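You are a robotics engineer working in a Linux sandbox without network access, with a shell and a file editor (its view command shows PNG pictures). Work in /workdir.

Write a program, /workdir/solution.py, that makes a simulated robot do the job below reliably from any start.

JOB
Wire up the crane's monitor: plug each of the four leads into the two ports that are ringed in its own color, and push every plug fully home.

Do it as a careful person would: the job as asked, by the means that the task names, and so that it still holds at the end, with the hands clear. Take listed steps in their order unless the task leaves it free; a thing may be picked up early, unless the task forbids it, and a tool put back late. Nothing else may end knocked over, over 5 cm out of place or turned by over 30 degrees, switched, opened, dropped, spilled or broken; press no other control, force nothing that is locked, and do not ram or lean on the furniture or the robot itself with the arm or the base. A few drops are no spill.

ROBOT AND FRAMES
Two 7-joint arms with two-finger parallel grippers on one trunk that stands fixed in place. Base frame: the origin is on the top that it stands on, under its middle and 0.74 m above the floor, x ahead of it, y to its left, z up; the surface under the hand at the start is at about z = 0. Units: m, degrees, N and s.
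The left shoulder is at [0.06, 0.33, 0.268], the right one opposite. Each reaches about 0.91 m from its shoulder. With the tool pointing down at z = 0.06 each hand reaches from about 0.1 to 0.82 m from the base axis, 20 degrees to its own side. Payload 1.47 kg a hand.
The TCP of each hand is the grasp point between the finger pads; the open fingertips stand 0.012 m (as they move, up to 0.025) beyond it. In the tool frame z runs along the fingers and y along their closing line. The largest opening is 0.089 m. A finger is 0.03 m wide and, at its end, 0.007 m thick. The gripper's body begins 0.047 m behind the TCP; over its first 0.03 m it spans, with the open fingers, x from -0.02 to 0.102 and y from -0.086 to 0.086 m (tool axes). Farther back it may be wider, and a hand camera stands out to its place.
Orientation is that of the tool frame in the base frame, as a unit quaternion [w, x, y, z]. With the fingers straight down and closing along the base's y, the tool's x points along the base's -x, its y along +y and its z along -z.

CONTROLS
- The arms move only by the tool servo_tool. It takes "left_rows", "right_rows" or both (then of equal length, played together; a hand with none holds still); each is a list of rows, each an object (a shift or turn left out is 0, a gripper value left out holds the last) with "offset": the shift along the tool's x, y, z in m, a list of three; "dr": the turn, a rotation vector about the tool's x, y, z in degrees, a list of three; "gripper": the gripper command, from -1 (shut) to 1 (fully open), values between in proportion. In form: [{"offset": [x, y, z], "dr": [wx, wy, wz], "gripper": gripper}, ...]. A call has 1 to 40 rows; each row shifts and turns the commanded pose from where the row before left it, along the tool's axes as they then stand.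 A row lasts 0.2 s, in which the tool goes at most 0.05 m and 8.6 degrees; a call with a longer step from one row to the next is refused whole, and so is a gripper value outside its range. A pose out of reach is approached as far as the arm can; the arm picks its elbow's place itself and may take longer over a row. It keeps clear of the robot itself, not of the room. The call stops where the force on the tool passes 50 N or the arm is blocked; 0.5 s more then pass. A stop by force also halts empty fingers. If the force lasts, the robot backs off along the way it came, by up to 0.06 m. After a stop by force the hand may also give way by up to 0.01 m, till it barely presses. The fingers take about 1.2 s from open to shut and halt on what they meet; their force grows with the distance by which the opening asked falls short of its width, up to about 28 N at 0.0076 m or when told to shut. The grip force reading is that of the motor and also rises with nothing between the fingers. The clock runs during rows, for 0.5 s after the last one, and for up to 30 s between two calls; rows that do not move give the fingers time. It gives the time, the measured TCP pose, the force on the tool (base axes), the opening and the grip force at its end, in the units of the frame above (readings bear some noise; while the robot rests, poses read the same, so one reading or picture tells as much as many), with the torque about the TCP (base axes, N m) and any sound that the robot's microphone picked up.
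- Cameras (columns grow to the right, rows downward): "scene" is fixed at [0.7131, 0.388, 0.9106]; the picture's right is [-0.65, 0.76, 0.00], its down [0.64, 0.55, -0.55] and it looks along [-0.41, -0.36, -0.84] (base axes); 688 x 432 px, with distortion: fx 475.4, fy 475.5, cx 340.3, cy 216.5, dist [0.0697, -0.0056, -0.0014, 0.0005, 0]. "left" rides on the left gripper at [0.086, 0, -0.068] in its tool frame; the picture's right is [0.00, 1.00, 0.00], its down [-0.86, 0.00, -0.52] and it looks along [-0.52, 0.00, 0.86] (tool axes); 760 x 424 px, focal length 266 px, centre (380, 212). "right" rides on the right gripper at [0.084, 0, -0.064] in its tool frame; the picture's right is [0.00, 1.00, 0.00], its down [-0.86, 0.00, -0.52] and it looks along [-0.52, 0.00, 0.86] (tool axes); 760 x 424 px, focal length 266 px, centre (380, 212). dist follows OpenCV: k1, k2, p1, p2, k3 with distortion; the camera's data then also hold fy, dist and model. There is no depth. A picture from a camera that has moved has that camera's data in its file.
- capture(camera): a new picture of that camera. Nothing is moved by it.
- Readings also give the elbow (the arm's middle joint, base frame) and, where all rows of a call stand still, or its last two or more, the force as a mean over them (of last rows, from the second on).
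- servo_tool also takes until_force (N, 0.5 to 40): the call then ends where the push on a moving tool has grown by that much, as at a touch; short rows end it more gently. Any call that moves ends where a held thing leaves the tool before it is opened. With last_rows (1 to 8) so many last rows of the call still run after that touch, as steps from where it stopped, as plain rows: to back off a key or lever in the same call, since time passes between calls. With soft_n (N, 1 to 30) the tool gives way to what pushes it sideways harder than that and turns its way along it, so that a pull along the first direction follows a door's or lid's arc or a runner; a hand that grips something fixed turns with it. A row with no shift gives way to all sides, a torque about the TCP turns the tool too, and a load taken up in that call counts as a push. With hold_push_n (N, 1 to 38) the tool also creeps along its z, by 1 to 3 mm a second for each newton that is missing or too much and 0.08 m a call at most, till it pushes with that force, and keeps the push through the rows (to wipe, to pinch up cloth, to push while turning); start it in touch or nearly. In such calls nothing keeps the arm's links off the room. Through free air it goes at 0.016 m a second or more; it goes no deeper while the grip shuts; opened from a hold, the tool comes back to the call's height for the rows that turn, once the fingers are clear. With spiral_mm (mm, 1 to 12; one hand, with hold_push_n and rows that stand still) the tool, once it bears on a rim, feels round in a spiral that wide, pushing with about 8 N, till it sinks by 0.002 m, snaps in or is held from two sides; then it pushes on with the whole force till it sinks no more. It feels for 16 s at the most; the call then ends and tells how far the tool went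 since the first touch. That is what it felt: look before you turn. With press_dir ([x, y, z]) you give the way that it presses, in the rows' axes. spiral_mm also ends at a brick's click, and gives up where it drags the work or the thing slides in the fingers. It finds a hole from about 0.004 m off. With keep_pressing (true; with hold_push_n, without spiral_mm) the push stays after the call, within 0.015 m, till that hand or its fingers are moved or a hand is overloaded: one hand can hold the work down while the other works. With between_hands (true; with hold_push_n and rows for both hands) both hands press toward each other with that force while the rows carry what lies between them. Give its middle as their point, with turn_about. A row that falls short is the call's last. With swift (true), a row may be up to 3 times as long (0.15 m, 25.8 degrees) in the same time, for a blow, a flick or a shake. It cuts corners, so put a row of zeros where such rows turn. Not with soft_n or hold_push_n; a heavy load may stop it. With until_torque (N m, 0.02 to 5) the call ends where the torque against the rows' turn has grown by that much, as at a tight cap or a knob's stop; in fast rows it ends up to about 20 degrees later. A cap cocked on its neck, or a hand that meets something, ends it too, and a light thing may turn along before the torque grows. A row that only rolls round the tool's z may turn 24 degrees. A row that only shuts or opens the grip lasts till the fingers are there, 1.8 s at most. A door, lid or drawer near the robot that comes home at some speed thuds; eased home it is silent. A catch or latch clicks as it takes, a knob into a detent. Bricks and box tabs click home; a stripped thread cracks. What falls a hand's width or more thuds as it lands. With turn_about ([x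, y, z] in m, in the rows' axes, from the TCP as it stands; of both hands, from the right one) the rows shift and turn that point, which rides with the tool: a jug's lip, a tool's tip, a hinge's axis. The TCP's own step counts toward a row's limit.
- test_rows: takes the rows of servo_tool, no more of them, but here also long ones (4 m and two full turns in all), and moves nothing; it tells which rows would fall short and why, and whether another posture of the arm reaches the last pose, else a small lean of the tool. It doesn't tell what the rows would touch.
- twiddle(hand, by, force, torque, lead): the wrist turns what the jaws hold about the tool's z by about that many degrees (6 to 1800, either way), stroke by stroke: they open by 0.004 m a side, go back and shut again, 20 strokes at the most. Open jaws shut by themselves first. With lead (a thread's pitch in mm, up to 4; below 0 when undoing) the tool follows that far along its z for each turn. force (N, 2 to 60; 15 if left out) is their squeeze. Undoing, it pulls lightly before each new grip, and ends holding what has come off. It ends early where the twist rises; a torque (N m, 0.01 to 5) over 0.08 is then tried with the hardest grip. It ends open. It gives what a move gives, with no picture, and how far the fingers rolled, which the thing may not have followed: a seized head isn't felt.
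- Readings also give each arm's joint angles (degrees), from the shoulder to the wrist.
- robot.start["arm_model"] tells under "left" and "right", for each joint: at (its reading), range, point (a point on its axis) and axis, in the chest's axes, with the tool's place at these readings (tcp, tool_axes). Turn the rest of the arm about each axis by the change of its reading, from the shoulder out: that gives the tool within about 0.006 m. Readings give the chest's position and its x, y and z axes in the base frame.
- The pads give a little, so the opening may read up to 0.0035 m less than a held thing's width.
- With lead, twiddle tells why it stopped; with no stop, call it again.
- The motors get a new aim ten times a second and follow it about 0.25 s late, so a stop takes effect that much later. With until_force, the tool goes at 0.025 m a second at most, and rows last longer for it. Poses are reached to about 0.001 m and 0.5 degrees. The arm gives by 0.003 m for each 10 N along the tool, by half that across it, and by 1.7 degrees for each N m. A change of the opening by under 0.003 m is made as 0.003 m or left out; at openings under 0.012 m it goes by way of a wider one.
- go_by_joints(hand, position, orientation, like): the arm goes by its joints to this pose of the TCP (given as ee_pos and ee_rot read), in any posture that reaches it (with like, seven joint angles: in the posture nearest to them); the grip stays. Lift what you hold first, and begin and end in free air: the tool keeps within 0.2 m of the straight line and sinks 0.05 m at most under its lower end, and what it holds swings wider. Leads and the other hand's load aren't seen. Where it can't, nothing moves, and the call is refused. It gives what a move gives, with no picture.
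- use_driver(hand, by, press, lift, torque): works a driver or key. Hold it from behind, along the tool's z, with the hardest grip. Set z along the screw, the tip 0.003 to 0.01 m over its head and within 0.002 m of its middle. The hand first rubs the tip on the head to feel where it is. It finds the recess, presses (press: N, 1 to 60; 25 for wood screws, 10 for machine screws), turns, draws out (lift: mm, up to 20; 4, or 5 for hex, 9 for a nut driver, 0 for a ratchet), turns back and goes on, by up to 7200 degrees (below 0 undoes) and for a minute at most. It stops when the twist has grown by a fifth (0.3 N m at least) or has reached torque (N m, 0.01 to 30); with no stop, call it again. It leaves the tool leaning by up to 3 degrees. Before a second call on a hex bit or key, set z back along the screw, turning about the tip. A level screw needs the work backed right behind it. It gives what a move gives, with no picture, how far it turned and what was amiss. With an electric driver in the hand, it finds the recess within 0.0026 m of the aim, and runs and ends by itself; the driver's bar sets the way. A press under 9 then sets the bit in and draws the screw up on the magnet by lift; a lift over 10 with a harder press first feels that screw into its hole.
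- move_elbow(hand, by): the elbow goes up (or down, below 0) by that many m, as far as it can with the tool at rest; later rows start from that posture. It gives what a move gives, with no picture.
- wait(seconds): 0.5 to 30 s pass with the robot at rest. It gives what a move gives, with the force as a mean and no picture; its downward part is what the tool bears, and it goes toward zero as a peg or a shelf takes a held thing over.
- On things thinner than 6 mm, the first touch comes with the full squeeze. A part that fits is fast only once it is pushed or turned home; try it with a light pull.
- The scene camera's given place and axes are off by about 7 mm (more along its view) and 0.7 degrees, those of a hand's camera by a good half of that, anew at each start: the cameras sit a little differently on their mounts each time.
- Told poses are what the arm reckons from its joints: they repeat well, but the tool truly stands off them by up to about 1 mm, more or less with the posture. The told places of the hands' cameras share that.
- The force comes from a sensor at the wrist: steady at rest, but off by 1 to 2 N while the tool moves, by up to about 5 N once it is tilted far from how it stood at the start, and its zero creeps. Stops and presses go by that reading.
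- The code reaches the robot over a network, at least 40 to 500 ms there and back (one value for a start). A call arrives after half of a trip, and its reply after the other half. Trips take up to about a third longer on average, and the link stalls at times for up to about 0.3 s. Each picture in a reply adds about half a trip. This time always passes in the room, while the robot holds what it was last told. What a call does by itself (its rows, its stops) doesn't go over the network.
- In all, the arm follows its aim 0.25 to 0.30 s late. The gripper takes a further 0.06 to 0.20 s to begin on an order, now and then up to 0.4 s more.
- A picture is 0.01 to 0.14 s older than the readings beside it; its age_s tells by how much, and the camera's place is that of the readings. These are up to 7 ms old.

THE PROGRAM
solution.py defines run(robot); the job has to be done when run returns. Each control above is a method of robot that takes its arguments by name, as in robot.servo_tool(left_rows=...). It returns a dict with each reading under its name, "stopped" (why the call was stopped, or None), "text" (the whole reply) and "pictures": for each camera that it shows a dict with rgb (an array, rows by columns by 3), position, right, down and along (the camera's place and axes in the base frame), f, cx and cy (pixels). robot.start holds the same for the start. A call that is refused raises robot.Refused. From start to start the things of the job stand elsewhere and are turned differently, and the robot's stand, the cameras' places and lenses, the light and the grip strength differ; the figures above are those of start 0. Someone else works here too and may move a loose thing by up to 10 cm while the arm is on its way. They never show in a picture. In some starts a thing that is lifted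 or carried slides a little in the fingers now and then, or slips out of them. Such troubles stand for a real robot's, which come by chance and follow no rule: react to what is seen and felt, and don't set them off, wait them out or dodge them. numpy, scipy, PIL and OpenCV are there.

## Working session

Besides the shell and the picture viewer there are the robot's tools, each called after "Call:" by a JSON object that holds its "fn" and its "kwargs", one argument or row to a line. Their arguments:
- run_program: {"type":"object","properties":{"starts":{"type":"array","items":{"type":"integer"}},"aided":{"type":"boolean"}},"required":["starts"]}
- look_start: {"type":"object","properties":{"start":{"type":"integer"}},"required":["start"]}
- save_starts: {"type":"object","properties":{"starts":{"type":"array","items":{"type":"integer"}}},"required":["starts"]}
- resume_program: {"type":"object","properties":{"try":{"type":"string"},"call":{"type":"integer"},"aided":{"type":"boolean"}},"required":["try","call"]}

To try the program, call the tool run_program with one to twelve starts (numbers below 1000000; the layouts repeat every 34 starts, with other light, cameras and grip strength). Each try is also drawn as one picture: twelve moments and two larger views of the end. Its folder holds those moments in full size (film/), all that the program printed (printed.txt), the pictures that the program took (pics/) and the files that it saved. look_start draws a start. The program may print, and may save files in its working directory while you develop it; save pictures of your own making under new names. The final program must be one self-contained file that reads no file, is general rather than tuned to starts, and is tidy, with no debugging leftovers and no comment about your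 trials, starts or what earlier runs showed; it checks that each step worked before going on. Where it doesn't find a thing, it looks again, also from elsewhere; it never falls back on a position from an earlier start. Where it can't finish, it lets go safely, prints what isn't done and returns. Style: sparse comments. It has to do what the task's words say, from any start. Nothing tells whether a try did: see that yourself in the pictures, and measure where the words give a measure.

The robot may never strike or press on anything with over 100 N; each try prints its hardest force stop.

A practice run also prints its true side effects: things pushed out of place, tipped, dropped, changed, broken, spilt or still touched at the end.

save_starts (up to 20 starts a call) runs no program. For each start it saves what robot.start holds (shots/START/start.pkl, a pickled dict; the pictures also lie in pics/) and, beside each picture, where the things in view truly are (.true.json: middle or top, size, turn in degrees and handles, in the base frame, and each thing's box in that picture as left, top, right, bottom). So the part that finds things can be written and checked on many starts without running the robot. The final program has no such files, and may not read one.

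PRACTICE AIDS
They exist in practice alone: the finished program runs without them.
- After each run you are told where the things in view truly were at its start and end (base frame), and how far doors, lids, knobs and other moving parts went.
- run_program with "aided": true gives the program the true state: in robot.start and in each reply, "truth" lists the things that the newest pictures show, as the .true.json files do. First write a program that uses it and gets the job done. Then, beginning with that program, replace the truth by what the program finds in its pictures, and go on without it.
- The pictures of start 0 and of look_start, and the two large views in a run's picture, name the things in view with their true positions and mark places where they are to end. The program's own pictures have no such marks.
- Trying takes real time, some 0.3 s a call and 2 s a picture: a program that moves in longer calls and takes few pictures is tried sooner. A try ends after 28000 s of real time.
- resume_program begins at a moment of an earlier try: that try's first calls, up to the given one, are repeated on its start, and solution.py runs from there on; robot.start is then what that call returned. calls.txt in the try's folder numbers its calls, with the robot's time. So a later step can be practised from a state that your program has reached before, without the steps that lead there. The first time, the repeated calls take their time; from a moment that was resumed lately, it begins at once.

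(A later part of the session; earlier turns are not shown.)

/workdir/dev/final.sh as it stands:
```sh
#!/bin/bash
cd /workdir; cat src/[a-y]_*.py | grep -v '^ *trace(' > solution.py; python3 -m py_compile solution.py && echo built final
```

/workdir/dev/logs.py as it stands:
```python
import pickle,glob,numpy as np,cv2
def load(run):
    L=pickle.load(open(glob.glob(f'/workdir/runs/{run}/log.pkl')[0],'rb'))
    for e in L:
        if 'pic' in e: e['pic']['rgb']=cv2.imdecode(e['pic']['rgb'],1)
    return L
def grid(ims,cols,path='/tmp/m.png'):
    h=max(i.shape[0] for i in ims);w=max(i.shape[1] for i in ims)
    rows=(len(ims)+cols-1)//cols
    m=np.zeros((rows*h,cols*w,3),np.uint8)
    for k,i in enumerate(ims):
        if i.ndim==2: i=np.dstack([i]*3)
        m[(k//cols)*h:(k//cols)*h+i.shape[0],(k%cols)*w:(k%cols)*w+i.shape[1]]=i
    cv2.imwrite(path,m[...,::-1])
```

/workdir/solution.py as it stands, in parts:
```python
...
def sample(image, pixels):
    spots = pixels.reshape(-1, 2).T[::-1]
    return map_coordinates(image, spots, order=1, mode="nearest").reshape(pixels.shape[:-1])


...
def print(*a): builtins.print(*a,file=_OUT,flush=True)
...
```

```bash
cd /workdir && grep -n "" runs/034_start136021/trace.txt | sed -n '48,140p' | cut -c1-200
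```

```text
48:[191/72] held [23.7, 1.4, -20.4] sup 0.82 true [23.7, -0.6, -20.8] tilt 91
49:[192/72] standoff port [450.9, -72.9, 45.0] 0.2 lag [-1.1, -0.7]
50:    push -10.9/0 -9.5/3 -8.3/7 -6.5/11(-1,4) -6.4/11 -6.0/12 -5.8/14 -1.4/11* -1.3/16 -1.2/19 | ease 0.3/8 q2=12 yz [-0.5  0.3]
51:[204/73] out blue 1.1 sup 0.91 true [449.5, -75.0, 45.0] 0.0 tilt 90
52:[211/77] choice g(0.38,-0.31,20) y(0.35,0.14,-54) g(0.36,-0.23,20) -> r green -0.23 port -0.135
53:[213/78] planned back 0.021 turn 0.00 open 0.032 cost 0.0
54:[215/79] lying [355.0, -233.0] yaw 19.6 sup 1.00 err [1.2, 1.2, 0.0] -0.4 tilt 90
55:[220/79] width 12.0 table 0.4 gentle 0.0 0.1N
56:[220/80] held [21.0, 2.3, -19.9] sup 0.72 true [20.0, -0.3, -19.9] tilt 90
57:[224/81] held [24.2, 2.7, -19.9] sup 0.77 true [20.2, -0.4, -18.6] tilt 95
58:[224/81] slipped 0.0116 at [387.8, -135.8, 69.6]
59:[224/81] lay ([332.7, -135.8, 0.0], np.float64(0.0)) at [387.8, -135.8, 69.6]
60:[236/85] choice g(0.38,-0.31,-27) y(0.35,0.14,-54) g(0.36,-0.13,13) -> r green -0.31 port -0.275
61:[238/86] planned back 0.021 turn 0.00 open 0.032 cost 0.0
62:[240/87] lying [385.5, -309.2] yaw -26.9 sup 1.00 err [0.0, 1.9, 0.0] 0.1 tilt 90
63:[245/87] width 12.0 table 0.4 gentle 0.0 0.2N
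64:[245/88] held [21.0, 2.3, -20.0] sup 0.61 true [21.0, 0.2, -19.9] tilt 90
65:[249/89] held [23.2, 2.6, -20.0] sup 0.95 true [21.5, 0.1, -19.8] tilt 90
66:[250/89] standoff port [451.2, -273.2, 44.9] 0.8 lag [-1.1, 0.0]
67:    push -12.8/0 -11.1/4 -8.3/3 -7.1/6 -5.3/12(-0,4) -5.1/12 -4.8/14 -0.8/9* -0.1/16(-1,4) -0.1/16 0.0/18 | ease 0.3/8 q2=-29 yz [0.8 0.4]
68:[263/90] out green 0.9 sup 0.86 true [450.0, -275.0, 45.0] 0.0 tilt 90
69:[271/94] choice y(0.35,0.14,-54) g(0.36,-0.12,37) -> r green -0.12 port -0.135
70:[274/95] planned back 0.021 turn 0.00 open 0.032 cost 0.1
71:[276/96] lying [358.3, -123.7] yaw 36.3 sup 1.00 err [1.6, 0.7, -0.0] -0.7 tilt 90
72:[281/96] width 11.6 table 0.5 gentle 0.0 0.6N
73:[281/97] held [20.8, 1.8, -19.9] sup 0.62 true [19.6, -0.4, -19.8] tilt 90
74:[285/98] held [21.3, 2.6, -19.9] sup 0.75 true [19.8, -0.6, -20.3] tilt 90
75:[286/98] standoff port [451.1, -133.0, 44.9] 0.2 lag [-0.7, -0.3]
76:    push -12.8/0 -11.2/3 -9.6/5 -6.6/5 -5.5/8 -4.7/13 -4.4/13 0.2/9* 0.4/17 | ease 0.2/5 q2=-30 yz [0.2 1. ]
77:[297/99] out green 0.3 sup 0.81 true [450.0, -135.0, 45.0] 0.0 tilt 90
78:[306/103] choice y(0.35,0.14,-54) -> l yellow 0.14 port 0.165
79:[308/104] planned back 0.10300000000000001 turn 0.00 open 0.032 cost 19.5
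80:[316/104] width 3.6 table 0.3 gentle -0.4 0.0N
81:[317/104] lay ([252.7, 322.0, 0.0], np.float64(0.7999999999999998)) at [283.6, 225.8, 39.5]
82:[328/108] choice y(0.32,0.38,78 L22) -> l yellow 0.38 port 0.165
83:[331/109] planned back 0.061 turn 0.00 open 0.032 cost 14.1
84:[337/109] width 2.8 table 0.3 gentle -0.4 0.0N
85:[338/109] lay ([292.7, 425.5, 0.0], np.float64(0.0)) at [309.1, 325.5, 40.1]
86:[351/113] choice y(0.33,0.46,73 L18) -> l yellow 0.46 port 0.165
87:[354/114] planned back 0.061 turn 0.00 open 0.032 cost 14.1
88:[360/114] width 2.4 table -4.7 gentle -0.4 0.1N
89:[361/114] lay ([292.7, 400.4, 0.0], np.float64(0.0)) at [311.1, 400.4, 40.1]
90:[374/118] choice y(0.31,0.44,86 L18) -> l yellow 0.44 port 0.165
91:[377/119] planned back 0.061 turn 0.00 open 0.032 cost 14.1
92:[383/119] width 2.4 table 0.3 gentle 0.0 0.0N
93:[384/119] lay ([292.7, 402.9, 0.0], np.float64(0.0)) at [303.1, 382.9, 40.0]
94:[396/123] choice y(0.33,0.43,80 L18) -> l yellow 0.43 port 0.165
95:[399/124] planned back 0.061 turn 0.00 open 0.032 cost 14.1
96:[405/124] width 2.4 table -4.6 gentle -0.4 0.1N
97:[406/124] lay ([242.7, 394.4, 0.0], np.float64(0.0)) at [320.2, 374.4, 39.7]
98:[418/128] choice y(0.29,0.41,26 L17) -> l yellow 0.41 port 0.165
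99:   SHORT right [300.0, -420.0, 280.0] [-4.8, 1.4, 0.1] -1 [35.2, -61.9, -34.9, 143.9, -30.5, 92.2, -163.9] []
100:[422/129] planned back 0.021 turn 0.00 open 0.032 cost 9.0
101:[424/130] lying [293.7, 412.8] yaw 28.6 sup 0.67 err [-28.5, -6.4, -6.0] -157.4 tilt 66
102:[429/130] width 11.6 table 0.2 gentle -0.4 0.1N
103:[429/131] held [19.6, -0.3, -19.7] sup 0.48 true [-6.1, 6.8, -12.7] tilt 61
104:[433/132] held [22.2, 0.4, -19.7] sup 0.59 true [-5.8, 7.0, -12.5] tilt 61
105:[433/132] slipped 0.0116 at [393.4, 165.8, 69.5]
106:[433/132] lay ([257.7, 125.8, 0.0], np.float64(0.0)) at [393.4, 165.8, 69.5]
107:   POSTURE left [65.4, -82.8, -41.6, 139.6, -45.2, 112.8, -142.2]
108:[445/136] choice y(0.31,0.19,142) -> l yellow 0.19 port 0.165
109:[447/137] planned back 0.131 turn 0.00 open 0.024 cost 23.5
110:[453/137] width 2.8 table 0.5 gentle -0.4 0.1N
111:[454/137] lay ([213.0, 215.7, 0.0], np.float64(-0.7999999999999998)) at [308.3, 136.8, 40.1]
112:   POSTURE left [65.5, -82.9, -41.4, 139.7, -45.3, 112.7, -142.1]
113:[465/141] choice y(0.25,0.26,110) -> l yellow 0.26 port 0.165
114:[468/143] planned back 0.026 turn 0.00 open 0.032 cost 12.2
115:[470/144] lying [250.3, 263.1] yaw 109.8 sup 1.00 err [0.2, 0.5, -0.0] -0.2 tilt 90
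116:[475/144] width 11.6 table 0.3 gentle 0.0 0.0N
117:[475/145] held [25.0, 1.5, -19.8] sup 0.71 true [25.9, 0.4, -19.9] tilt 90
118:[479/146] held [26.3, 0.0, -19.8] sup 0.75 true [26.2, -0.3, -19.1] tilt 90
119:[480/146] standoff port [450.0, 164.6, 45.0] -0.1 lag [1.6, 0.0]
120:    push -8.5/0 -7.8/5 -6.9/8 -5.4/11 -5.2/11 -4.9/13 -4.3/14 -0.2/11* 0.0/18 | ease 0.2/8 q2=-29 yz [1.  0.2]
121:[491/147] out yellow 0.8 sup 0.81 true [450.0, 165.0, 45.0] 0.0 tilt 90
122:[491/147] choice 
123:    push -0.8/12(1,8) -0.6/13(1,5) -0.4/18(0,6) | ease 0.2/12 q2=0 yz [ 0.1 -0.1]
124:[501/148] out green 1.4 sup 0.79 true [450.0, -275.0, 45.0] 0.0 tilt 91
125:    push 0.1/6 0.3/14(0,7) 0.4/15 0.5/15 0.7/19 | ease 0.3/11 q2=12 yz [-0.1  0.6]
126:[512/149] out green 1.1 sup 0.84 true [450.0, -135.0, 45.0] 0.0 tilt 90
127:    push -0.4/7 -0.3/12(-0,4) -0.2/18(0,5) | ease 0.1/9 q2=17 yz [ 0.1 -0.1]
128:[521/150] out blue 1.1 sup 0.94 true [449.5, -75.0, 45.0] 0.0 tilt 90
129:    push -0.5/7 -0.4/12(-2,4) -0.2/16(-2,4) -0.2/18(-1,5) | ease 0.2/8 q2=23 yz [ 0.1 -0.2]
130:[531/151] out red 0.5 sup 0.84 true [450.0, -15.0, 45.0] 0.0 tilt 90
131:    push -1.8/5 -1.6/13(1,7) -1.5/16 -1.5/16 -1.4/17 | ease 0.5/5 q2=-25 yz [-0.1  0.1]
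132:[543/152] out blue 0.7 sup 0.86 true [450.5, 105.0, 45.0] 0.0 tilt 90
133:    push -1.4/10(1,6) -1.3/13(1,6) -1.2/17(1,6) -1.0/16 -1.0/20 | ease 0.4/7 q2=-26 yz [ 0.5 -0.3]
134:[554/153] out yellow 0.6 sup 0.81 true [450.0, 279.7, 45.0] -1.0 tilt 90
135:    push -1.3/9(1,5) -1.1/13(0,5) -1.0/17(1,5) | ease 0.0/11 q2=-30 yz [ 0.1 -0.8]
136:[563/154] out red 1.2 sup 0.79 true [450.0, 349.7, 45.0] -1.0 tilt 91
```

View /workdir/runs/034_start136021/film.png

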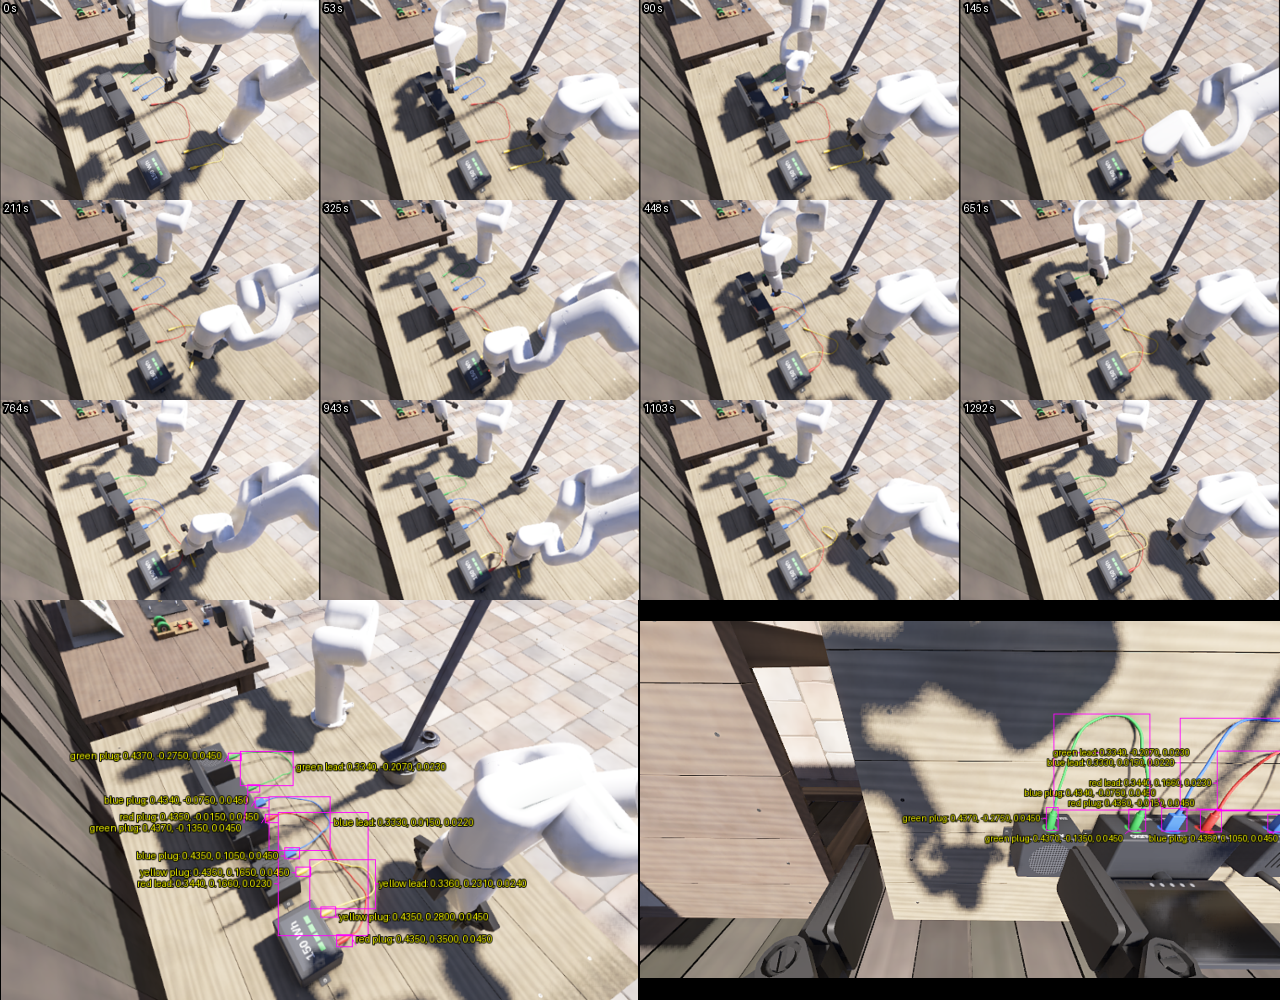

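```bash
cd /workdir && dev/final.sh && cp solution.py dev/final_v2.py && wc solution.py && grep -n "trace\|truth\|open(\|pickle" solution.py; awk 'length>120' solution.py; python3 -m pyflakes solution.py 2>&1 | head; grep -n "#" solution.py; python3 - <<'E'
import random
random.seed(20251225)
used={34020,46839,59659,72478,85301,98120,110940,123746,136021,148842,161663,174484,187305,200126,212947}
r=random.sample(range(1000,1000000),12); print(r,[x%34 for x in r])
E
```

```text
built final
 1144  6747 55476 solution.py
921:        traced = plugs + [replace(plug, cord=follow(self.views, bench, plug)) for plug in bench.seated()]
922:        cords = {plug.color: plug.cord for plug in sorted(traced, key=lambda plug: len(plug.cord))}
python3.13: No module named pyflakes
15:# Sizes of the parts, in m.
26:# Forces in N: the most to pull on a cord at first, and the pushes on a plug.
275:# The camera's place and a line of sight clear of the fingers, in the tool frame.
277:# Yaw, pitch and roll (degrees) and distance of the looks at the rings.
729:# How far behind the body's front the pads may take hold, and how much that is shunned.
1061:        # Shade can make a plug seem to have slid, so the bound widens with each slip at this port.
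[943862, 79859, 853462, 8913, 645944, 20134, 522695, 451293, 698054, 807383, 548085, 555579] [22, 27, 28, 5, 12, 6, 13, 11, 0, 19, 5, 19]
```

Call:
{"fn": "run_program", "kwargs": {
  "starts": [943862,79859,853462,8913,645944,20134,522695,451293,698054,807383,548085,555579]
}}

```text
start 943862: the program ran to its end; ended at 755 s after 454 calls; force stops 0; side effects: none; picture: runs/035_start943862/film.png
truly, at the start (base frame, m): yellow lead middle [0.217, 0.237, 0.004]; yellow plug middle [0.326, 0.269, 0.006], turned -94.0 degrees; yellow plug middle [0.321, 0.189, 0.006], turned -94.0 degrees; red lead middle [0.213, 0.143, 0.002]; red plug middle [0.358, 0.226, 0.006], turned -104.0 degrees; red plug middle [0.304, 0.003, 0.006], turned -104.0 degrees; blue lead middle [0.278, -0.095, 0.003]; blue plug middle [0.396, -0.077, 0.006], turned -104.0 degrees; blue plug middle [0.375, -0.165, 0.006], turned -104.0 degrees; green lead middle [0.279, -0.325, 0.003]; green plug middle [0.388, -0.285, 0.006], turned -90.0 degrees; green plug middle [0.388, -0.365, 0.006], turned -90.0 degrees
truly, at the end (base frame, m): yellow lead middle [0.332, 0.223, 0.022]; yellow plug middle [0.435, 0.28, 0.045], turned -90.0 degrees; yellow plug middle [0.435, 0.165, 0.045], turned -90.0 degrees; red lead middle [0.343, 0.167, 0.023]; red plug middle [0.435, 0.35, 0.045], turned -90.0 degrees; red plug middle [0.435, -0.015, 0.045], turned -90.0 degrees; blue lead middle [0.333, 0.015, 0.022]; blue plug middle [0.435, 0.105, 0.045], turned -90.0 degrees; blue plug middle [0.434, -0.075, 0.045], turned -90.0 degrees; green lead middle [0.334, -0.205, 0.023]; green plug middle [0.437, -0.135, 0.045], turned -90.0 degrees; green plug middle [0.437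, -0.275, 0.045], turned -90.0 degrees

start 79859: the program ran to its end; ended at 817 s after 467 calls; force stops 0; side effects: none; picture: runs/035_start79859/film.png
truly, at the start (base frame, m): yellow lead middle [0.306, 0.259, 0.003]; yellow plug middle [0.415, 0.292, 0.006], turned -94.0 degrees; yellow plug middle [0.41, 0.212, 0.006], turned -94.0 degrees; red lead middle [0.225, 0.073, 0.003]; red plug middle [0.371, 0.155, 0.006], turned -104.0 degrees; red plug middle [0.315, -0.067, 0.006], turned -105.0 degrees; blue lead middle [0.275, -0.067, 0.003]; blue plug middle [0.382, -0.014, 0.006], turned -86.0 degrees; blue plug middle [0.388, -0.104, 0.006], turned -86.0 degrees; green lead middle [0.283, -0.243, 0.003]; green plug middle [0.358, -0.155, 0.006], turned -61.0 degrees; green plug middle [0.398, -0.225, 0.006], turned -61.0 degrees
truly, at the end (base frame, m): yellow lead middle [0.332, 0.172, 0.023]; yellow plug middle [0.435, 0.23, 0.045], turned -90.0 degrees; yellow plug middle [0.435, 0.115, 0.045], turned -90.0 degrees; red lead middle [0.342, 0.116, 0.026]; red plug middle [0.435, 0.3, 0.045], turned -90.0 degrees; red plug middle [0.435, -0.065, 0.045], turned -91.0 degrees; blue lead middle [0.333, -0.035, 0.022]; blue plug middle [0.435, 0.055, 0.045], turned -90.0 degrees; blue plug middle [0.434, -0.125, 0.045], turned -90.0 degrees; green lead middle [0.334, -0.256, 0.023]; green plug middle [0.437, -0.185, 0.045], turned -90.0 degrees; green plug middle [0.437, -0.325, 0.045], turned -90.0 degrees

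start 853462: the program ran to its end; ended at 900 s after 534 calls; force stops 0; side effects: none; picture: runs/035_start853462/film.png
truly, at the start (base frame, m): yellow lead middle [0.216, 0.396, 0.003]; yellow plug middle [0.328, 0.376, 0.006], turned -121.0 degrees; yellow plug middle [0.288, 0.307, 0.006], turned -121.0 degrees; red lead middle [0.254, 0.132, 0.002]; red plug middle [0.368, 0.254, 0.006], turned -86.0 degrees; red plug middle [0.382, 0.025, 0.006], turned -86.0 degrees; blue lead middle [0.256, -0.086, 0.003]; blue plug middle [0.374, -0.098, 0.006], turned -118.0 degrees; blue plug middle [0.332, -0.177, 0.006], turned -118.0 degrees; green lead middle [0.315, -0.343, 0.003]; green plug middle [0.419, -0.293, 0.006], turned -85.0 degrees; green plug middle [0.427, -0.373, 0.006], turned -85.0 degrees
truly, at the end (base frame, m): yellow lead middle [0.333, 0.214, 0.023]; yellow plug middle [0.435, 0.28, 0.045], turned -91.0 degrees; yellow plug middle [0.435, 0.165, 0.045], turned -90.0 degrees; red lead middle [0.346, 0.167, 0.017]; red plug middle [0.435, 0.35, 0.045], turned -91.0 degrees; red plug middle [0.435, -0.015, 0.045], turned -90.0 degrees; blue lead middle [0.333, 0.015, 0.022]; blue plug middle [0.435, 0.105, 0.045], turned -90.0 degrees; blue plug middle [0.434, -0.075, 0.045], turned -90.0 degrees; green lead middle [0.334, -0.204, 0.023]; green plug middle [0.437, -0.135, 0.045], turned -90.0 degrees; green plug middle [0.437, -0.275, 0.045], turned -90.0 degrees

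start 8913: the program ran to its end; ended at 937 s after 500 calls; force stops 0; side effects: none; picture: runs/035_start8913/film.png
truly, at the start (base frame, m): yellow lead middle [0.215, 0.249, 0.003]; yellow plug middle [0.286, 0.338, 0.006], turned -59.0 degrees; yellow plug middle [0.327, 0.27, 0.006], turned -59.0 degrees; red lead middle [0.193, 0.029, 0.002]; red plug middle [0.266, 0.174, 0.006], turned -66.0 degrees; red plug middle [0.354, -0.034, 0.006], turned -76.0 degrees; blue lead middle [0.294, -0.142, 0.003]; blue plug middle [0.415, -0.143, 0.006], turned -105.0 degrees; blue plug middle [0.377, -0.224, 0.006], turned -114.0 degrees; green lead middle [0.319, -0.428, 0.003]; green plug middle [0.394, -0.339, 0.006], turned -61.0 degrees; green plug middle [0.433, -0.409, 0.006], turned -61.0 degrees
truly, at the end (base frame, m): yellow lead middle [0.332, 0.172, 0.023]; yellow plug middle [0.435, 0.23, 0.045], turned -90.0 degrees; yellow plug middle [0.435, 0.115, 0.045], turned -90.0 degrees; red lead middle [0.347, 0.116, 0.017]; red plug middle [0.435, 0.3, 0.045], turned -90.0 degrees; red plug middle [0.435, -0.065, 0.045], turned -90.0 degrees; blue lead middle [0.333, -0.035, 0.022]; blue plug middle [0.435, 0.055, 0.045], turned -90.0 degrees; blue plug middle [0.434, -0.125, 0.045], turned -90.0 degrees; green lead middle [0.334, -0.254, 0.023]; green plug middle [0.437, -0.185, 0.045], turned -90.0 degrees; green plug middle [0.437, -0.325, 0.045], turned -90.0 degrees

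start 645944: the program ran to its end; ended at 930 s after 493 calls; force stops 0; side effects: none; picture: runs/035_start645944/film.png
truly, at the start (base frame, m): yellow lead middle [0.297, 0.347, 0.003]; yellow plug middle [0.405, 0.382, 0.006], turned -92.0 degrees; yellow plug middle [0.402, 0.302, 0.006], turned -92.0 degrees; red lead middle [0.221, 0.12, 0.003]; red plug middle [0.376, 0.185, 0.006], turned -111.0 degrees; red plug middle [0.295, -0.031, 0.007], turned -111.0 degrees; blue lead middle [0.275, -0.058, 0.003]; blue plug middle [0.393, -0.069, 0.006], turned -117.0 degrees; blue plug middle [0.352, -0.149, 0.006], turned -117.0 degrees; green lead middle [0.284, -0.277, 0.003]; green plug middle [0.382, -0.214, 0.006], turned -77.0 degrees; green plug middle [0.399, -0.293, 0.006], turned -78.0 degrees
truly, at the end (base frame, m): yellow lead middle [0.333, 0.222, 0.021]; yellow plug middle [0.435, 0.28, 0.045], turned -90.0 degrees; yellow plug middle [0.435, 0.165, 0.045], turned -90.0 degrees; red lead middle [0.341, 0.166, 0.028]; red plug middle [0.435, 0.35, 0.045], turned -90.0 degrees; red plug middle [0.435, -0.015, 0.045], turned -90.0 degrees; blue lead middle [0.333, 0.015, 0.022]; blue plug middle [0.435, 0.105, 0.045], turned -90.0 degrees; blue plug middle [0.434, -0.075, 0.045], turned -90.0 degrees; green lead middle [0.333, -0.206, 0.023]; green plug middle [0.437, -0.135, 0.045], turned -90.0 degrees; green plug middle [0.437, -0.275, 0.045], turned -90.0 degrees

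start 20134: the program ran to its end; ended at 856 s after 449 calls; force stops 0; side effects: none; picture: runs/035_start20134/film.png
truly, at the start (base frame, m): yellow lead middle [0.195, 0.181, 0.003]; yellow plug middle [0.297, 0.231, 0.006], turned -84.0 degrees; yellow plug middle [0.305, 0.151, 0.006], turned -84.0 degrees; red lead middle [0.281, 0.098, 0.002]; red plug middle [0.409, 0.182, 0.006], turned -113.0 degrees; red plug middle [0.318, -0.029, 0.006], turned -113.0 degrees; blue lead middle [0.25, -0.159, 0.003]; blue plug middle [0.357, -0.107, 0.006], turned -86.0 degrees; blue plug middle [0.363, -0.197, 0.006], turned -86.0 degrees; green lead middle [0.303, -0.298, 0.003]; green plug middle [0.417, -0.274, 0.006], turned -98.0 degrees; green plug middle [0.406, -0.353, 0.006], turned -98.0 degrees
truly, at the end (base frame, m): yellow lead middle [0.332, 0.174, 0.022]; yellow plug middle [0.435, 0.23, 0.045], turned -90.0 degrees; yellow plug middle [0.435, 0.115, 0.045], turned -90.0 degrees; red lead middle [0.362, 0.123, 0.032]; red plug middle [0.435, 0.3, 0.045], turned -90.0 degrees; red plug middle [0.435, -0.065, 0.045], turned -90.0 degrees; blue lead middle [0.333, -0.035, 0.022]; blue plug middle [0.435, 0.055, 0.045], turned -90.0 degrees; blue plug middle [0.434, -0.125, 0.045], turned -90.0 degrees; green lead middle [0.334, -0.254, 0.023]; green plug middle [0.437, -0.185, 0.045], turned -90.0 degrees; green plug middle [0.437, -0.325, 0.045], turned -90.0 degrees

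start 522695: the program ran to its end; ended at 988 s after 589 calls; force stops 0; side effects: none; picture: runs/035_start522695/film.png
truly, at the start (base frame, m): yellow lead middle [0.214, 0.481, 0.003]; yellow plug middle [0.328, 0.476, 0.006], turned -113.0 degrees; yellow plug middle [0.297, 0.402, 0.006], turned -113.0 degrees; red lead middle [0.201, 0.132, 0.003]; red plug middle [0.331, 0.247, 0.006], turned -90.0 degrees; red plug middle [0.314, 0.01, 0.006], turned -93.0 degrees; blue lead middle [0.293, -0.008, 0.003]; blue plug middle [0.39, 0.057, 0.006], turned -79.0 degrees; blue plug middle [0.413, -0.03, 0.006], turned -81.0 degrees; green lead middle [0.276, -0.166, 0.003]; green plug middle [0.392, -0.161, 0.006], turned -108.0 degrees; green plug middle [0.368, -0.238, 0.006], turned -108.0 degrees
truly, at the end (base frame, m): yellow lead middle [0.332, 0.321, 0.023]; yellow plug middle [0.435, 0.38, 0.045], turned -90.0 degrees; yellow plug middle [0.435, 0.265, 0.045], turned -90.0 degrees; red lead middle [0.342, 0.268, 0.026]; red plug middle [0.435, 0.45, 0.045], turned -90.0 degrees; red plug middle [0.435, 0.085, 0.046], turned -90.0 degrees; blue lead middle [0.334, 0.112, 0.022]; blue plug middle [0.435, 0.205, 0.045], turned -90.0 degrees; blue plug middle [0.434, 0.025, 0.045], turned -90.0 degrees; green lead middle [0.334, -0.105, 0.023]; green plug middle [0.437, -0.035, 0.045], turned -90.0 degrees; green plug middle [0.437, -0.175, 0.045], turned -90.0 degrees

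start 451293: the program ran to its end; ended at 746 s after 467 calls; force stops 0; side effects: none; picture: runs/035_start451293/film.png
truly, at the start (base frame, m): yellow lead middle [0.307, 0.201, 0.003]; yellow plug middle [0.4, 0.267, 0.006], turned -75.0 degrees; yellow plug middle [0.421, 0.19, 0.006], turned -75.0 degrees; red lead middle [0.254, 0.027, 0.002]; red plug middle [0.354, 0.149, 0.006], turned -79.0 degrees; red plug middle [0.397, -0.077, 0.006], turned -79.0 degrees; blue lead middle [0.254, -0.203, 0.003]; blue plug middle [0.32, -0.104, 0.006], turned -56.0 degrees; blue plug middle [0.37, -0.179, 0.006], turned -56.0 degrees; green lead middle [0.319, -0.36, 0.003]; green plug middle [0.419, -0.301, 0.006], turned -79.0 degrees; green plug middle [0.434, -0.379, 0.006], turned -79.0 degrees
truly, at the end (base frame, m): yellow lead middle [0.333, 0.226, 0.022]; yellow plug middle [0.435, 0.28, 0.045], turned -90.0 degrees; yellow plug middle [0.435, 0.165, 0.045], turned -90.0 degrees; red lead middle [0.343, 0.171, 0.026]; red plug middle [0.435, 0.35, 0.044], turned -91.0 degrees; red plug middle [0.435, -0.015, 0.045], turned -90.0 degrees; blue lead middle [0.333, 0.015, 0.022]; blue plug middle [0.434, 0.105, 0.044], turned -90.0 degrees; blue plug middle [0.434, -0.075, 0.045], turned -90.0 degrees; green lead middle [0.334, -0.205, 0.023]; green plug middle [0.437, -0.135, 0.045], turned -90.0 degrees; green plug middle [0.437, -0.275, 0.045], turned -90.0 degrees

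start 698054: the program ran to its end; ended at 753 s after 464 calls; force stops 0; side effects: none; picture: runs/035_start698054/film.png
truly, at the start (base frame, m): yellow lead middle [0.276, 0.354, 0.003]; yellow plug middle [0.383, 0.391, 0.006], turned -92.0 degrees; yellow plug middle [0.381, 0.311, 0.006], turned -92.0 degrees; red lead middle [0.23, 0.12, 0.002]; red plug middle [0.376, 0.203, 0.006], turned -103.0 degrees; red plug middle [0.322, -0.021, 0.006], turned -103.0 degrees; blue lead middle [0.27, -0.099, 0.003]; blue plug middle [0.384, -0.064, 0.006], turned -95.0 degrees; blue plug middle [0.376, -0.154, 0.006], turned -95.0 degrees; green lead middle [0.264, -0.286, 0.003]; green plug middle [0.357, -0.217, 0.006], turned -74.0 degrees; green plug middle [0.38, -0.293, 0.006], turned -74.0 degrees
truly, at the end (base frame, m): yellow lead middle [0.332, 0.223, 0.023]; yellow plug middle [0.435, 0.28, 0.045], turned -91.0 degrees; yellow plug middle [0.435, 0.165, 0.045], turned -90.0 degrees; red lead middle [0.344, 0.167, 0.022]; red plug middle [0.435, 0.35, 0.045], turned -90.0 degrees; red plug middle [0.435, -0.015, 0.045], turned -90.0 degrees; blue lead middle [0.333, 0.015, 0.022]; blue plug middle [0.435, 0.105, 0.045], turned -90.0 degrees; blue plug middle [0.434, -0.075, 0.045], turned -90.0 degrees; green lead middle [0.334, -0.206, 0.023]; green plug middle [0.437, -0.135, 0.045], turned -90.0 degrees; green plug middle [0.437, -0.275, 0.045], turned -90.0 degrees

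start 807383: the program ran to its end; ended at 1019 s after 537 calls; force stops 0; side effects: none; picture: runs/035_start807383/film.png
truly, at the start (base frame, m): yellow lead middle [0.315, 0.371, 0.003]; yellow plug middle [0.423, 0.406, 0.006], turned -93.0 degrees; yellow plug middle [0.42, 0.326, 0.006], turned -93.0 degrees; red lead middle [0.185, 0.094, 0.002]; red plug middle [0.323, 0.188, 0.006], turned -99.0 degrees; red plug middle [0.287, -0.039, 0.006], turned -99.0 degrees; blue lead middle [0.286, -0.109, 0.003]; blue plug middle [0.386, -0.044, 0.006], turned -79.0 degrees; blue plug middle [0.402, -0.133, 0.006], turned -79.0 degrees; green lead middle [0.185, -0.208, 0.003]; green plug middle [0.274, -0.134, 0.007], turned -69.0 degrees; green plug middle [0.3, -0.208, 0.006], turned -70.0 degrees
truly, at the end (base frame, m): yellow lead middle [0.334, 0.22, 0.023]; yellow plug middle [0.435, 0.28, 0.045], turned -90.0 degrees; yellow plug middle [0.435, 0.165, 0.045], turned -90.0 degrees; red lead middle [0.341, 0.168, 0.026]; red plug middle [0.435, 0.35, 0.045], turned -90.0 degrees; red plug middle [0.435, -0.015, 0.045], turned -90.0 degrees; blue lead middle [0.333, 0.014, 0.023]; blue plug middle [0.435, 0.105, 0.045], turned -90.0 degrees; blue plug middle [0.434, -0.075, 0.045], turned -90.0 degrees; green lead middle [0.334, -0.207, 0.023]; green plug middle [0.437, -0.135, 0.045], turned -90.0 degrees; green plug middle [0.437, -0.275, 0.045], turned -90.0 degrees

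start 548085: the program ran to its end; ended at 1017 s after 546 calls; force stops 0; side effects: none; picture: runs/035_start548085/film.png
truly, at the start (base frame, m): yellow lead middle [0.215, 0.249, 0.003]; yellow plug middle [0.286, 0.338, 0.006], turned -59.0 degrees; yellow plug middle [0.327, 0.27, 0.006], turned -59.0 degrees; red lead middle [0.193, 0.029, 0.002]; red plug middle [0.266, 0.174, 0.006], turned -66.0 degrees; red plug middle [0.354, -0.034, 0.006], turned -76.0 degrees; blue lead middle [0.294, -0.142, 0.003]; blue plug middle [0.415, -0.143, 0.006], turned -105.0 degrees; blue plug middle [0.377, -0.224, 0.006], turned -114.0 degrees; green lead middle [0.319, -0.428, 0.003]; green plug middle [0.394, -0.339, 0.006], turned -61.0 degrees; green plug middle [0.433, -0.409, 0.006], turned -61.0 degrees
truly, at the end (base frame, m): yellow lead middle [0.332, 0.173, 0.022]; yellow plug middle [0.435, 0.23, 0.045], turned -90.0 degrees; yellow plug middle [0.435, 0.115, 0.045], turned -90.0 degrees; red lead middle [0.341, 0.115, 0.026]; red plug middle [0.435, 0.3, 0.044], turned -91.0 degrees; red plug middle [0.435, -0.065, 0.045], turned -90.0 degrees; blue lead middle [0.333, -0.035, 0.023]; blue plug middle [0.435, 0.055, 0.045], turned -90.0 degrees; blue plug middle [0.434, -0.125, 0.045], turned -90.0 degrees; green lead middle [0.334, -0.256, 0.023]; green plug middle [0.437, -0.185, 0.045], turned -90.0 degrees; green plug middle [0.437, -0.325, 0.045], turned -89.0 degrees

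start 555579: the program ran to its end; ended at 976 s after 547 calls; force stops 0; side effects: none; picture: runs/035_start555579/film.png
truly, at the start (base frame, m): yellow lead middle [0.315, 0.371, 0.003]; yellow plug middle [0.423, 0.406, 0.006], turned -93.0 degrees; yellow plug middle [0.42, 0.326, 0.006], turned -93.0 degrees; red lead middle [0.185, 0.094, 0.002]; red plug middle [0.323, 0.188, 0.006], turned -99.0 degrees; red plug middle [0.287, -0.039, 0.006], turned -99.0 degrees; blue lead middle [0.286, -0.109, 0.003]; blue plug middle [0.386, -0.044, 0.006], turned -79.0 degrees; blue plug middle [0.402, -0.133, 0.006], turned -79.0 degrees; green lead middle [0.185, -0.208, 0.003]; green plug middle [0.274, -0.134, 0.007], turned -69.0 degrees; green plug middle [0.3, -0.208, 0.006], turned -70.0 degrees
truly, at the end (base frame, m): yellow lead middle [0.334, 0.221, 0.023]; yellow plug middle [0.435, 0.28, 0.045], turned -91.0 degrees; yellow plug middle [0.435, 0.165, 0.045], turned -90.0 degrees; red lead middle [0.341, 0.167, 0.026]; red plug middle [0.435, 0.35, 0.044], turned -90.0 degrees; red plug middle [0.435, -0.015, 0.045], turned -90.0 degrees; blue lead middle [0.333, 0.015, 0.022]; blue plug middle [0.435, 0.105, 0.045], turned -90.0 degrees; blue plug middle [0.434, -0.075, 0.045], turned -90.0 degrees; green lead middle [0.334, -0.208, 0.023]; green plug middle [0.437, -0.135, 0.045], turned -90.0 degrees; green plug middle [0.437, -0.275, 0.045], turned -90.0 degrees
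```

```bash
cd /workdir && for d in runs/035_*; do echo "$d: printed=[$(cat $d/printed.txt | tr '\n' ' ')] $(ls $d | tr '\n' ' ')"; done; head -5 runs/035_start451293/calls.txt | cut -c1-300; cat dev/last.py; grep -c "" runs/035_start451293/calls.txt; grep -il "pop\|thud" runs/035_*/*.txt
```

```text
runs/035_start20134: printed=[] calls.txt film film.png pics printed.txt solution.py 
runs/035_start451293: printed=[] calls.txt film film.png pics printed.txt solution.py 
runs/035_start522695: printed=[] calls.txt film film.png pics printed.txt solution.py 
runs/035_start548085: printed=[] calls.txt film film.png pics printed.txt solution.py 
runs/035_start555579: printed=[] calls.txt film film.png pics printed.txt solution.py 
runs/035_start645944: printed=[] calls.txt film film.png pics printed.txt solution.py 
runs/035_start698054: printed=[] calls.txt film film.png pics printed.txt solution.py 
runs/035_start79859: printed=[] calls.txt film film.png pics printed.txt solution.py 
runs/035_start807383: printed=[] calls.txt film film.png pics printed.txt solution.py 
runs/035_start853462: printed=[] calls.txt film film.png pics printed.txt solution.py 
runs/035_start8913: printed=[] calls.txt film film.png pics printed.txt solution.py 
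runs/035_start943862: printed=[] calls.txt film film.png pics printed.txt solution.py 
1 3.0 s servo_tool
2 5.4 s servo_tool
3 5.4 s capture
4 8.1 s servo_tool
5 8.2 s capture
import sys,glob; sys.path.insert(0,'/workdir/dev')
from logs import *
ims=[]
for run in sys.argv[1:]:
    F=sorted(glob.glob(f'/workdir/runs/{run}/pics/*.png'),key=lambda f:int(f.split('/')[-1].split('_')[0]))[-8:]
    for f in F:
        im=cv2.imread(f)[...,::-1][220:380,300:460]; im=cv2.resize(im,(220,220),interpolation=cv2.INTER_CUBIC)
        cv2.putText(im,run.split('_')[1]+' '+f.split('/')[-1][:-4],(2,12),0,0.45,(255,0,255)); ims.append(im)
grid(ims,8)
467
```

View /workdir/runs/035_start451293/film.png

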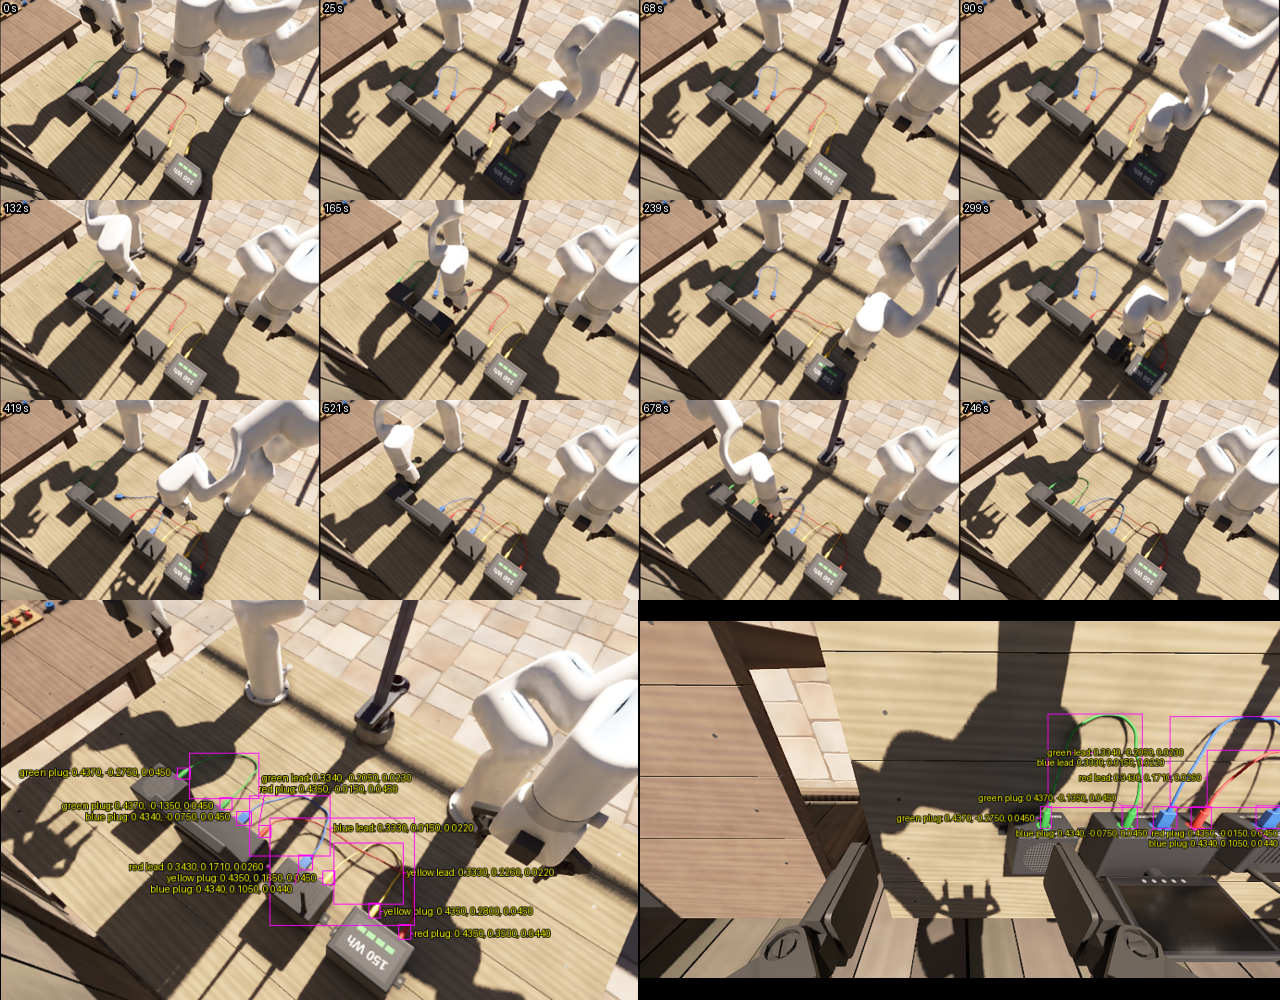

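```bash
cd /workdir && python3 - <<'E'
import glob,json,numpy as np
for d in sorted(glob.glob('runs/035_*')):
    seq=[]
    for f in sorted(glob.glob(d+'/pics/*.json'),key=lambda f:int(f.split('/')[-1].split('_')[0])):
        if 'true' in f or 'scene' in f: continue
        J=json.load(open(f)); J=J.get('camera',J) if not isinstance(J.get('camera'),str) else J
        p=J['position']; n=int(f.split('/')[-1].split('_')[0]); off=0.068 if 'left' in f else 0.064
        z=p[2]-off
        if z<0.035: seq.append('H')
        elif z<0.055: seq.append(' p')
        elif z<0.08: seq.append(('S' if p[0]<0.325 else 'o')+'%d'%round(p[1]*100))
        elif 0.12<z<0.13: seq.append(' a')
    s=''.join(seq); print(d[9:], 'held',s.count('H'),'at port',s.count('S'),'|',s.replace(' a p',' p'))
E
python3 dev/last.py 035_start451293 035_start522695 035_start807383 035_start548085 035_start555579; cmp solution.py runs/035_start451293/solution.py && echo same
```

```text
start20134 held 8 at port 15 | S-9S-3S15S22S9S2S-23 pHS23o23 pHS12o11 pHS6o6 pHS-7o-6 pHS30o30 pHS-12o-12 pHS-19o-18 pHS-32o-32o-18o-12o-6o6o11o23o30
start451293 held 8 at port 15 | S-11S-2S16S25S7S3S-20 pHS28o28 pHS-2o-2 pHS35o35 pHS16o17 pHS10o10 pHS-7o-8 pHS-14o-14 pHS-28o-28o-14o-8o-2o10o16o28o35
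start522695 held 8 at port 15 | S0S8S27S35S6S6S-13 p pHS21o21 pHS26o26 pHS38o38 pHS45o45 p p a pHS3o3 pHS9o9 pHS-4o-4 pHS-18o-18o-4o3o9o21o26o38o45
start548085 held 8 at port 16 | S-9S-3S15S22S8S2S-16S-24 pHS-6o-6 pHS6o5 pHS12o12 pHS-12o-12 pHS-18o-18 p pHS-32o-32 p a pHS23o23 pHS30o30o-33o-18o-12o-6o6o12o23
start555579 held 8 at port 16 | S-10S-2S16S25S8S3S-14S-20 p pHS16o16 pHS10o10 pHS-28o-28 a pHS35o35 pHS-8o-8 pHS28o28 pHS-2o-1 pHS-14o-14o-28o-8o-2o10o16o28o35
start645944 held 8 at port 16 | S-11S-2S16S25S7S3S-14S-20 pHS-28o-28 p pHS17o16 pHS28o28 pHS11o11 pHS-1o-2 pHS-7o-8 pHS-14o-14 pHS35o35o-28o-14o-8o-2o10o16o28
start698054 held 8 at port 15 | S-10S-1S17S25S7S3S-21 pHS16o17 pHS11o11 pHS-2o-2 pHS-28o-28 pHS-8o-8 pHS-14o-14 pHS28o28 pHS35o35o-28o-14o-8o-2o10o16o28
start79859 held 8 at port 16 | S-10S-3S14S22S9S2S-16S-24 pHS11o12 pHS23o23 pHS6o6 pHS-33o-33 pHS-19o-19 pHS-13o-13 pHS-7o-7 pHS30o30o-33o-19o-13o-7o5o11o23
start807383 held 8 at port 16 | S-11S-2S16S25S7S2S-15S-21 p pHS16o17 pHS10o11 pHS-28o-27 a pHS35o35 pHS28o28 pHS-8o-8 a pHS-1o-2 pHS-13o-14o-28o-8o-2o10o17o28o35
start853462 held 8 at port 15 | S-10S-2S17S25S8S3S-20 pHS-2o-2 pHS11o11 pHS16o16 a p pHS35o35 pHS-8o-8 pHS-14o-14 p pHS28o28 a pHS-28o-28o-14o-8o-2o11o16o28o35
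start8913 held 8 at port 15 | S-9S-3S14S21S9S2S-24 pHS-6o-6 pHS6o5 pHS12o11 pHS-12o-12 pHS-18o-18 pHS-32o-32 pHS30o30 pHS23o23o-32o-18o-12o-6o5o11o30
start943862 held 8 at port 16 | S-10S-2S17S25S7S3S-14S-20 pHS28o28 pHS16o16 pHS11o10 pHS-1o-1 pHS35o35 pHS-7o-7 pHS-13o-13 pHS-27o-28o-13o-7o-1o11o16o28o35
same
```

View /tmp/m.png

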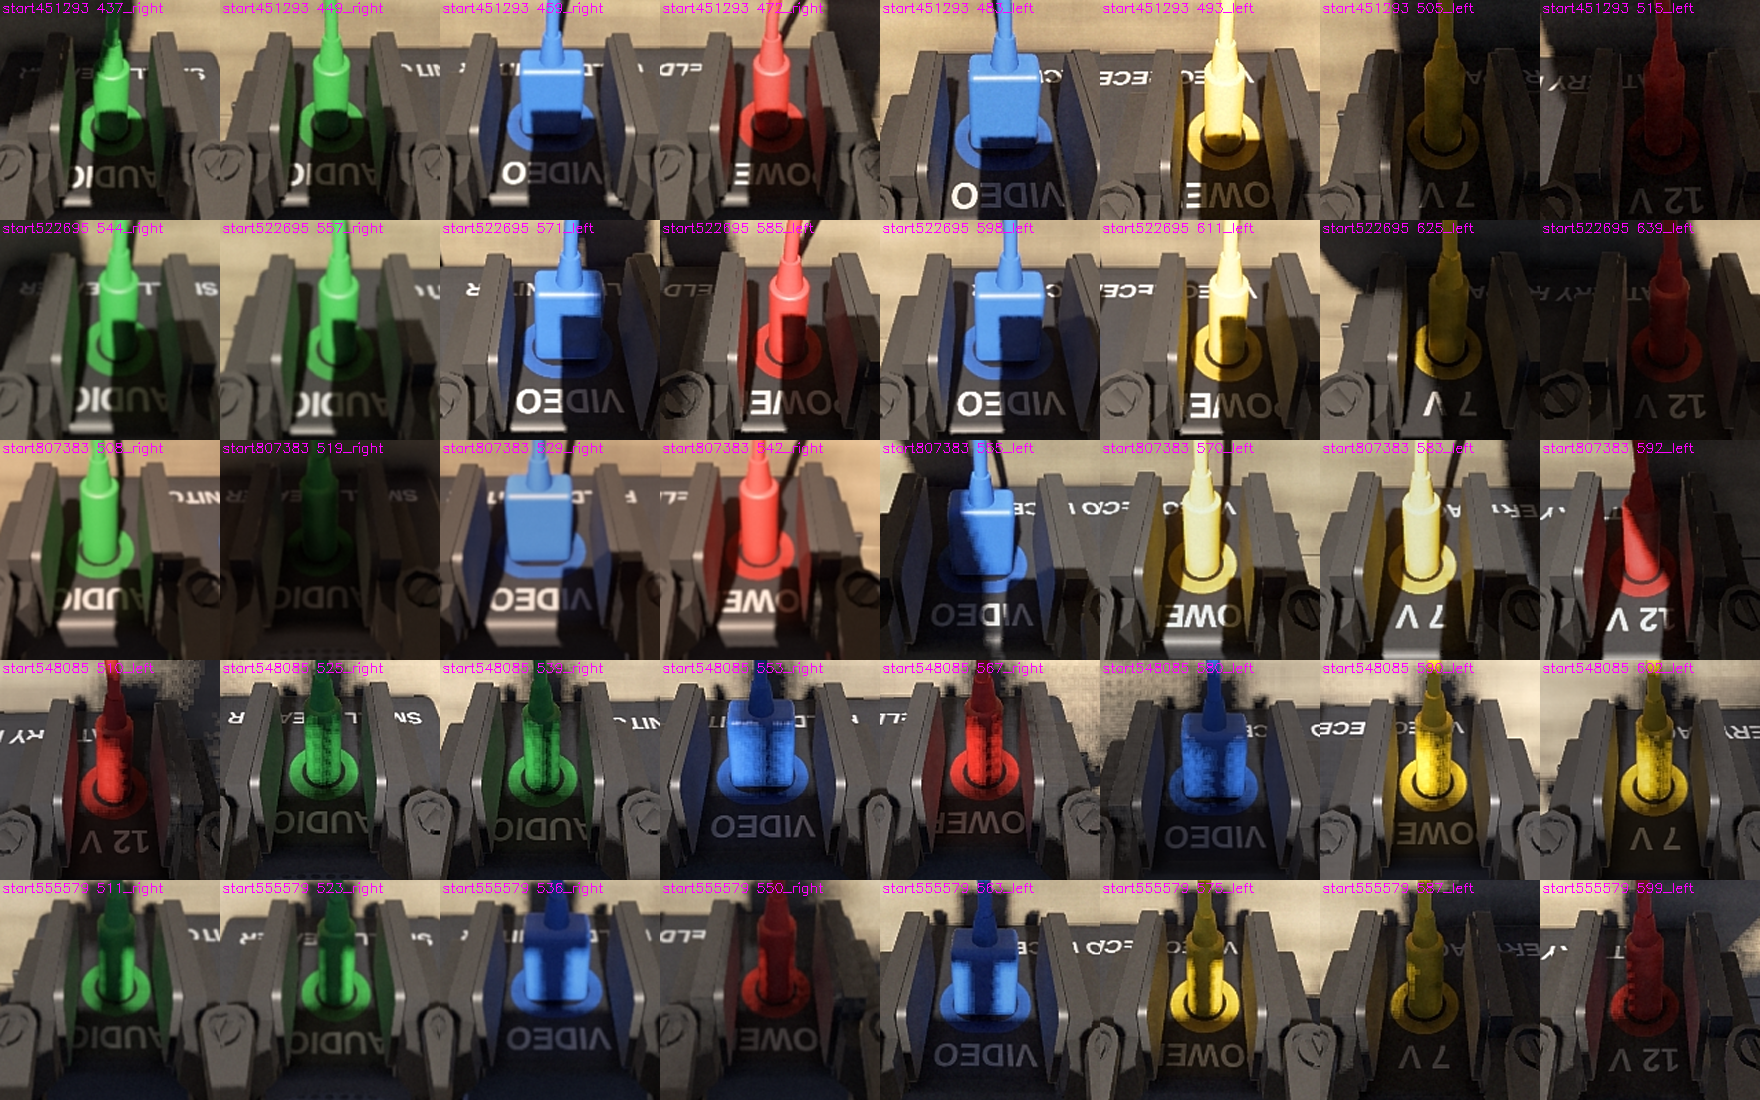

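```bash
cd /workdir && python3 - <<'E'
import random,glob
random.seed(77)
used={int(d.split('start')[1]) for d in glob.glob('runs/*start*')}
r=[random.randrange(1000,29000)*34+k for k in (20,21,23,24,25,26,29,30,31,32,33,3)]
print(r,[x in used for x in r])
E
```

```text
[924310, 315575, 397109, 253834, 301945, 249178, 950431, 162210, 359683, 564602, 655587, 715091] [False, False, False, False, False, False, False, False, False, False, False, False]
```

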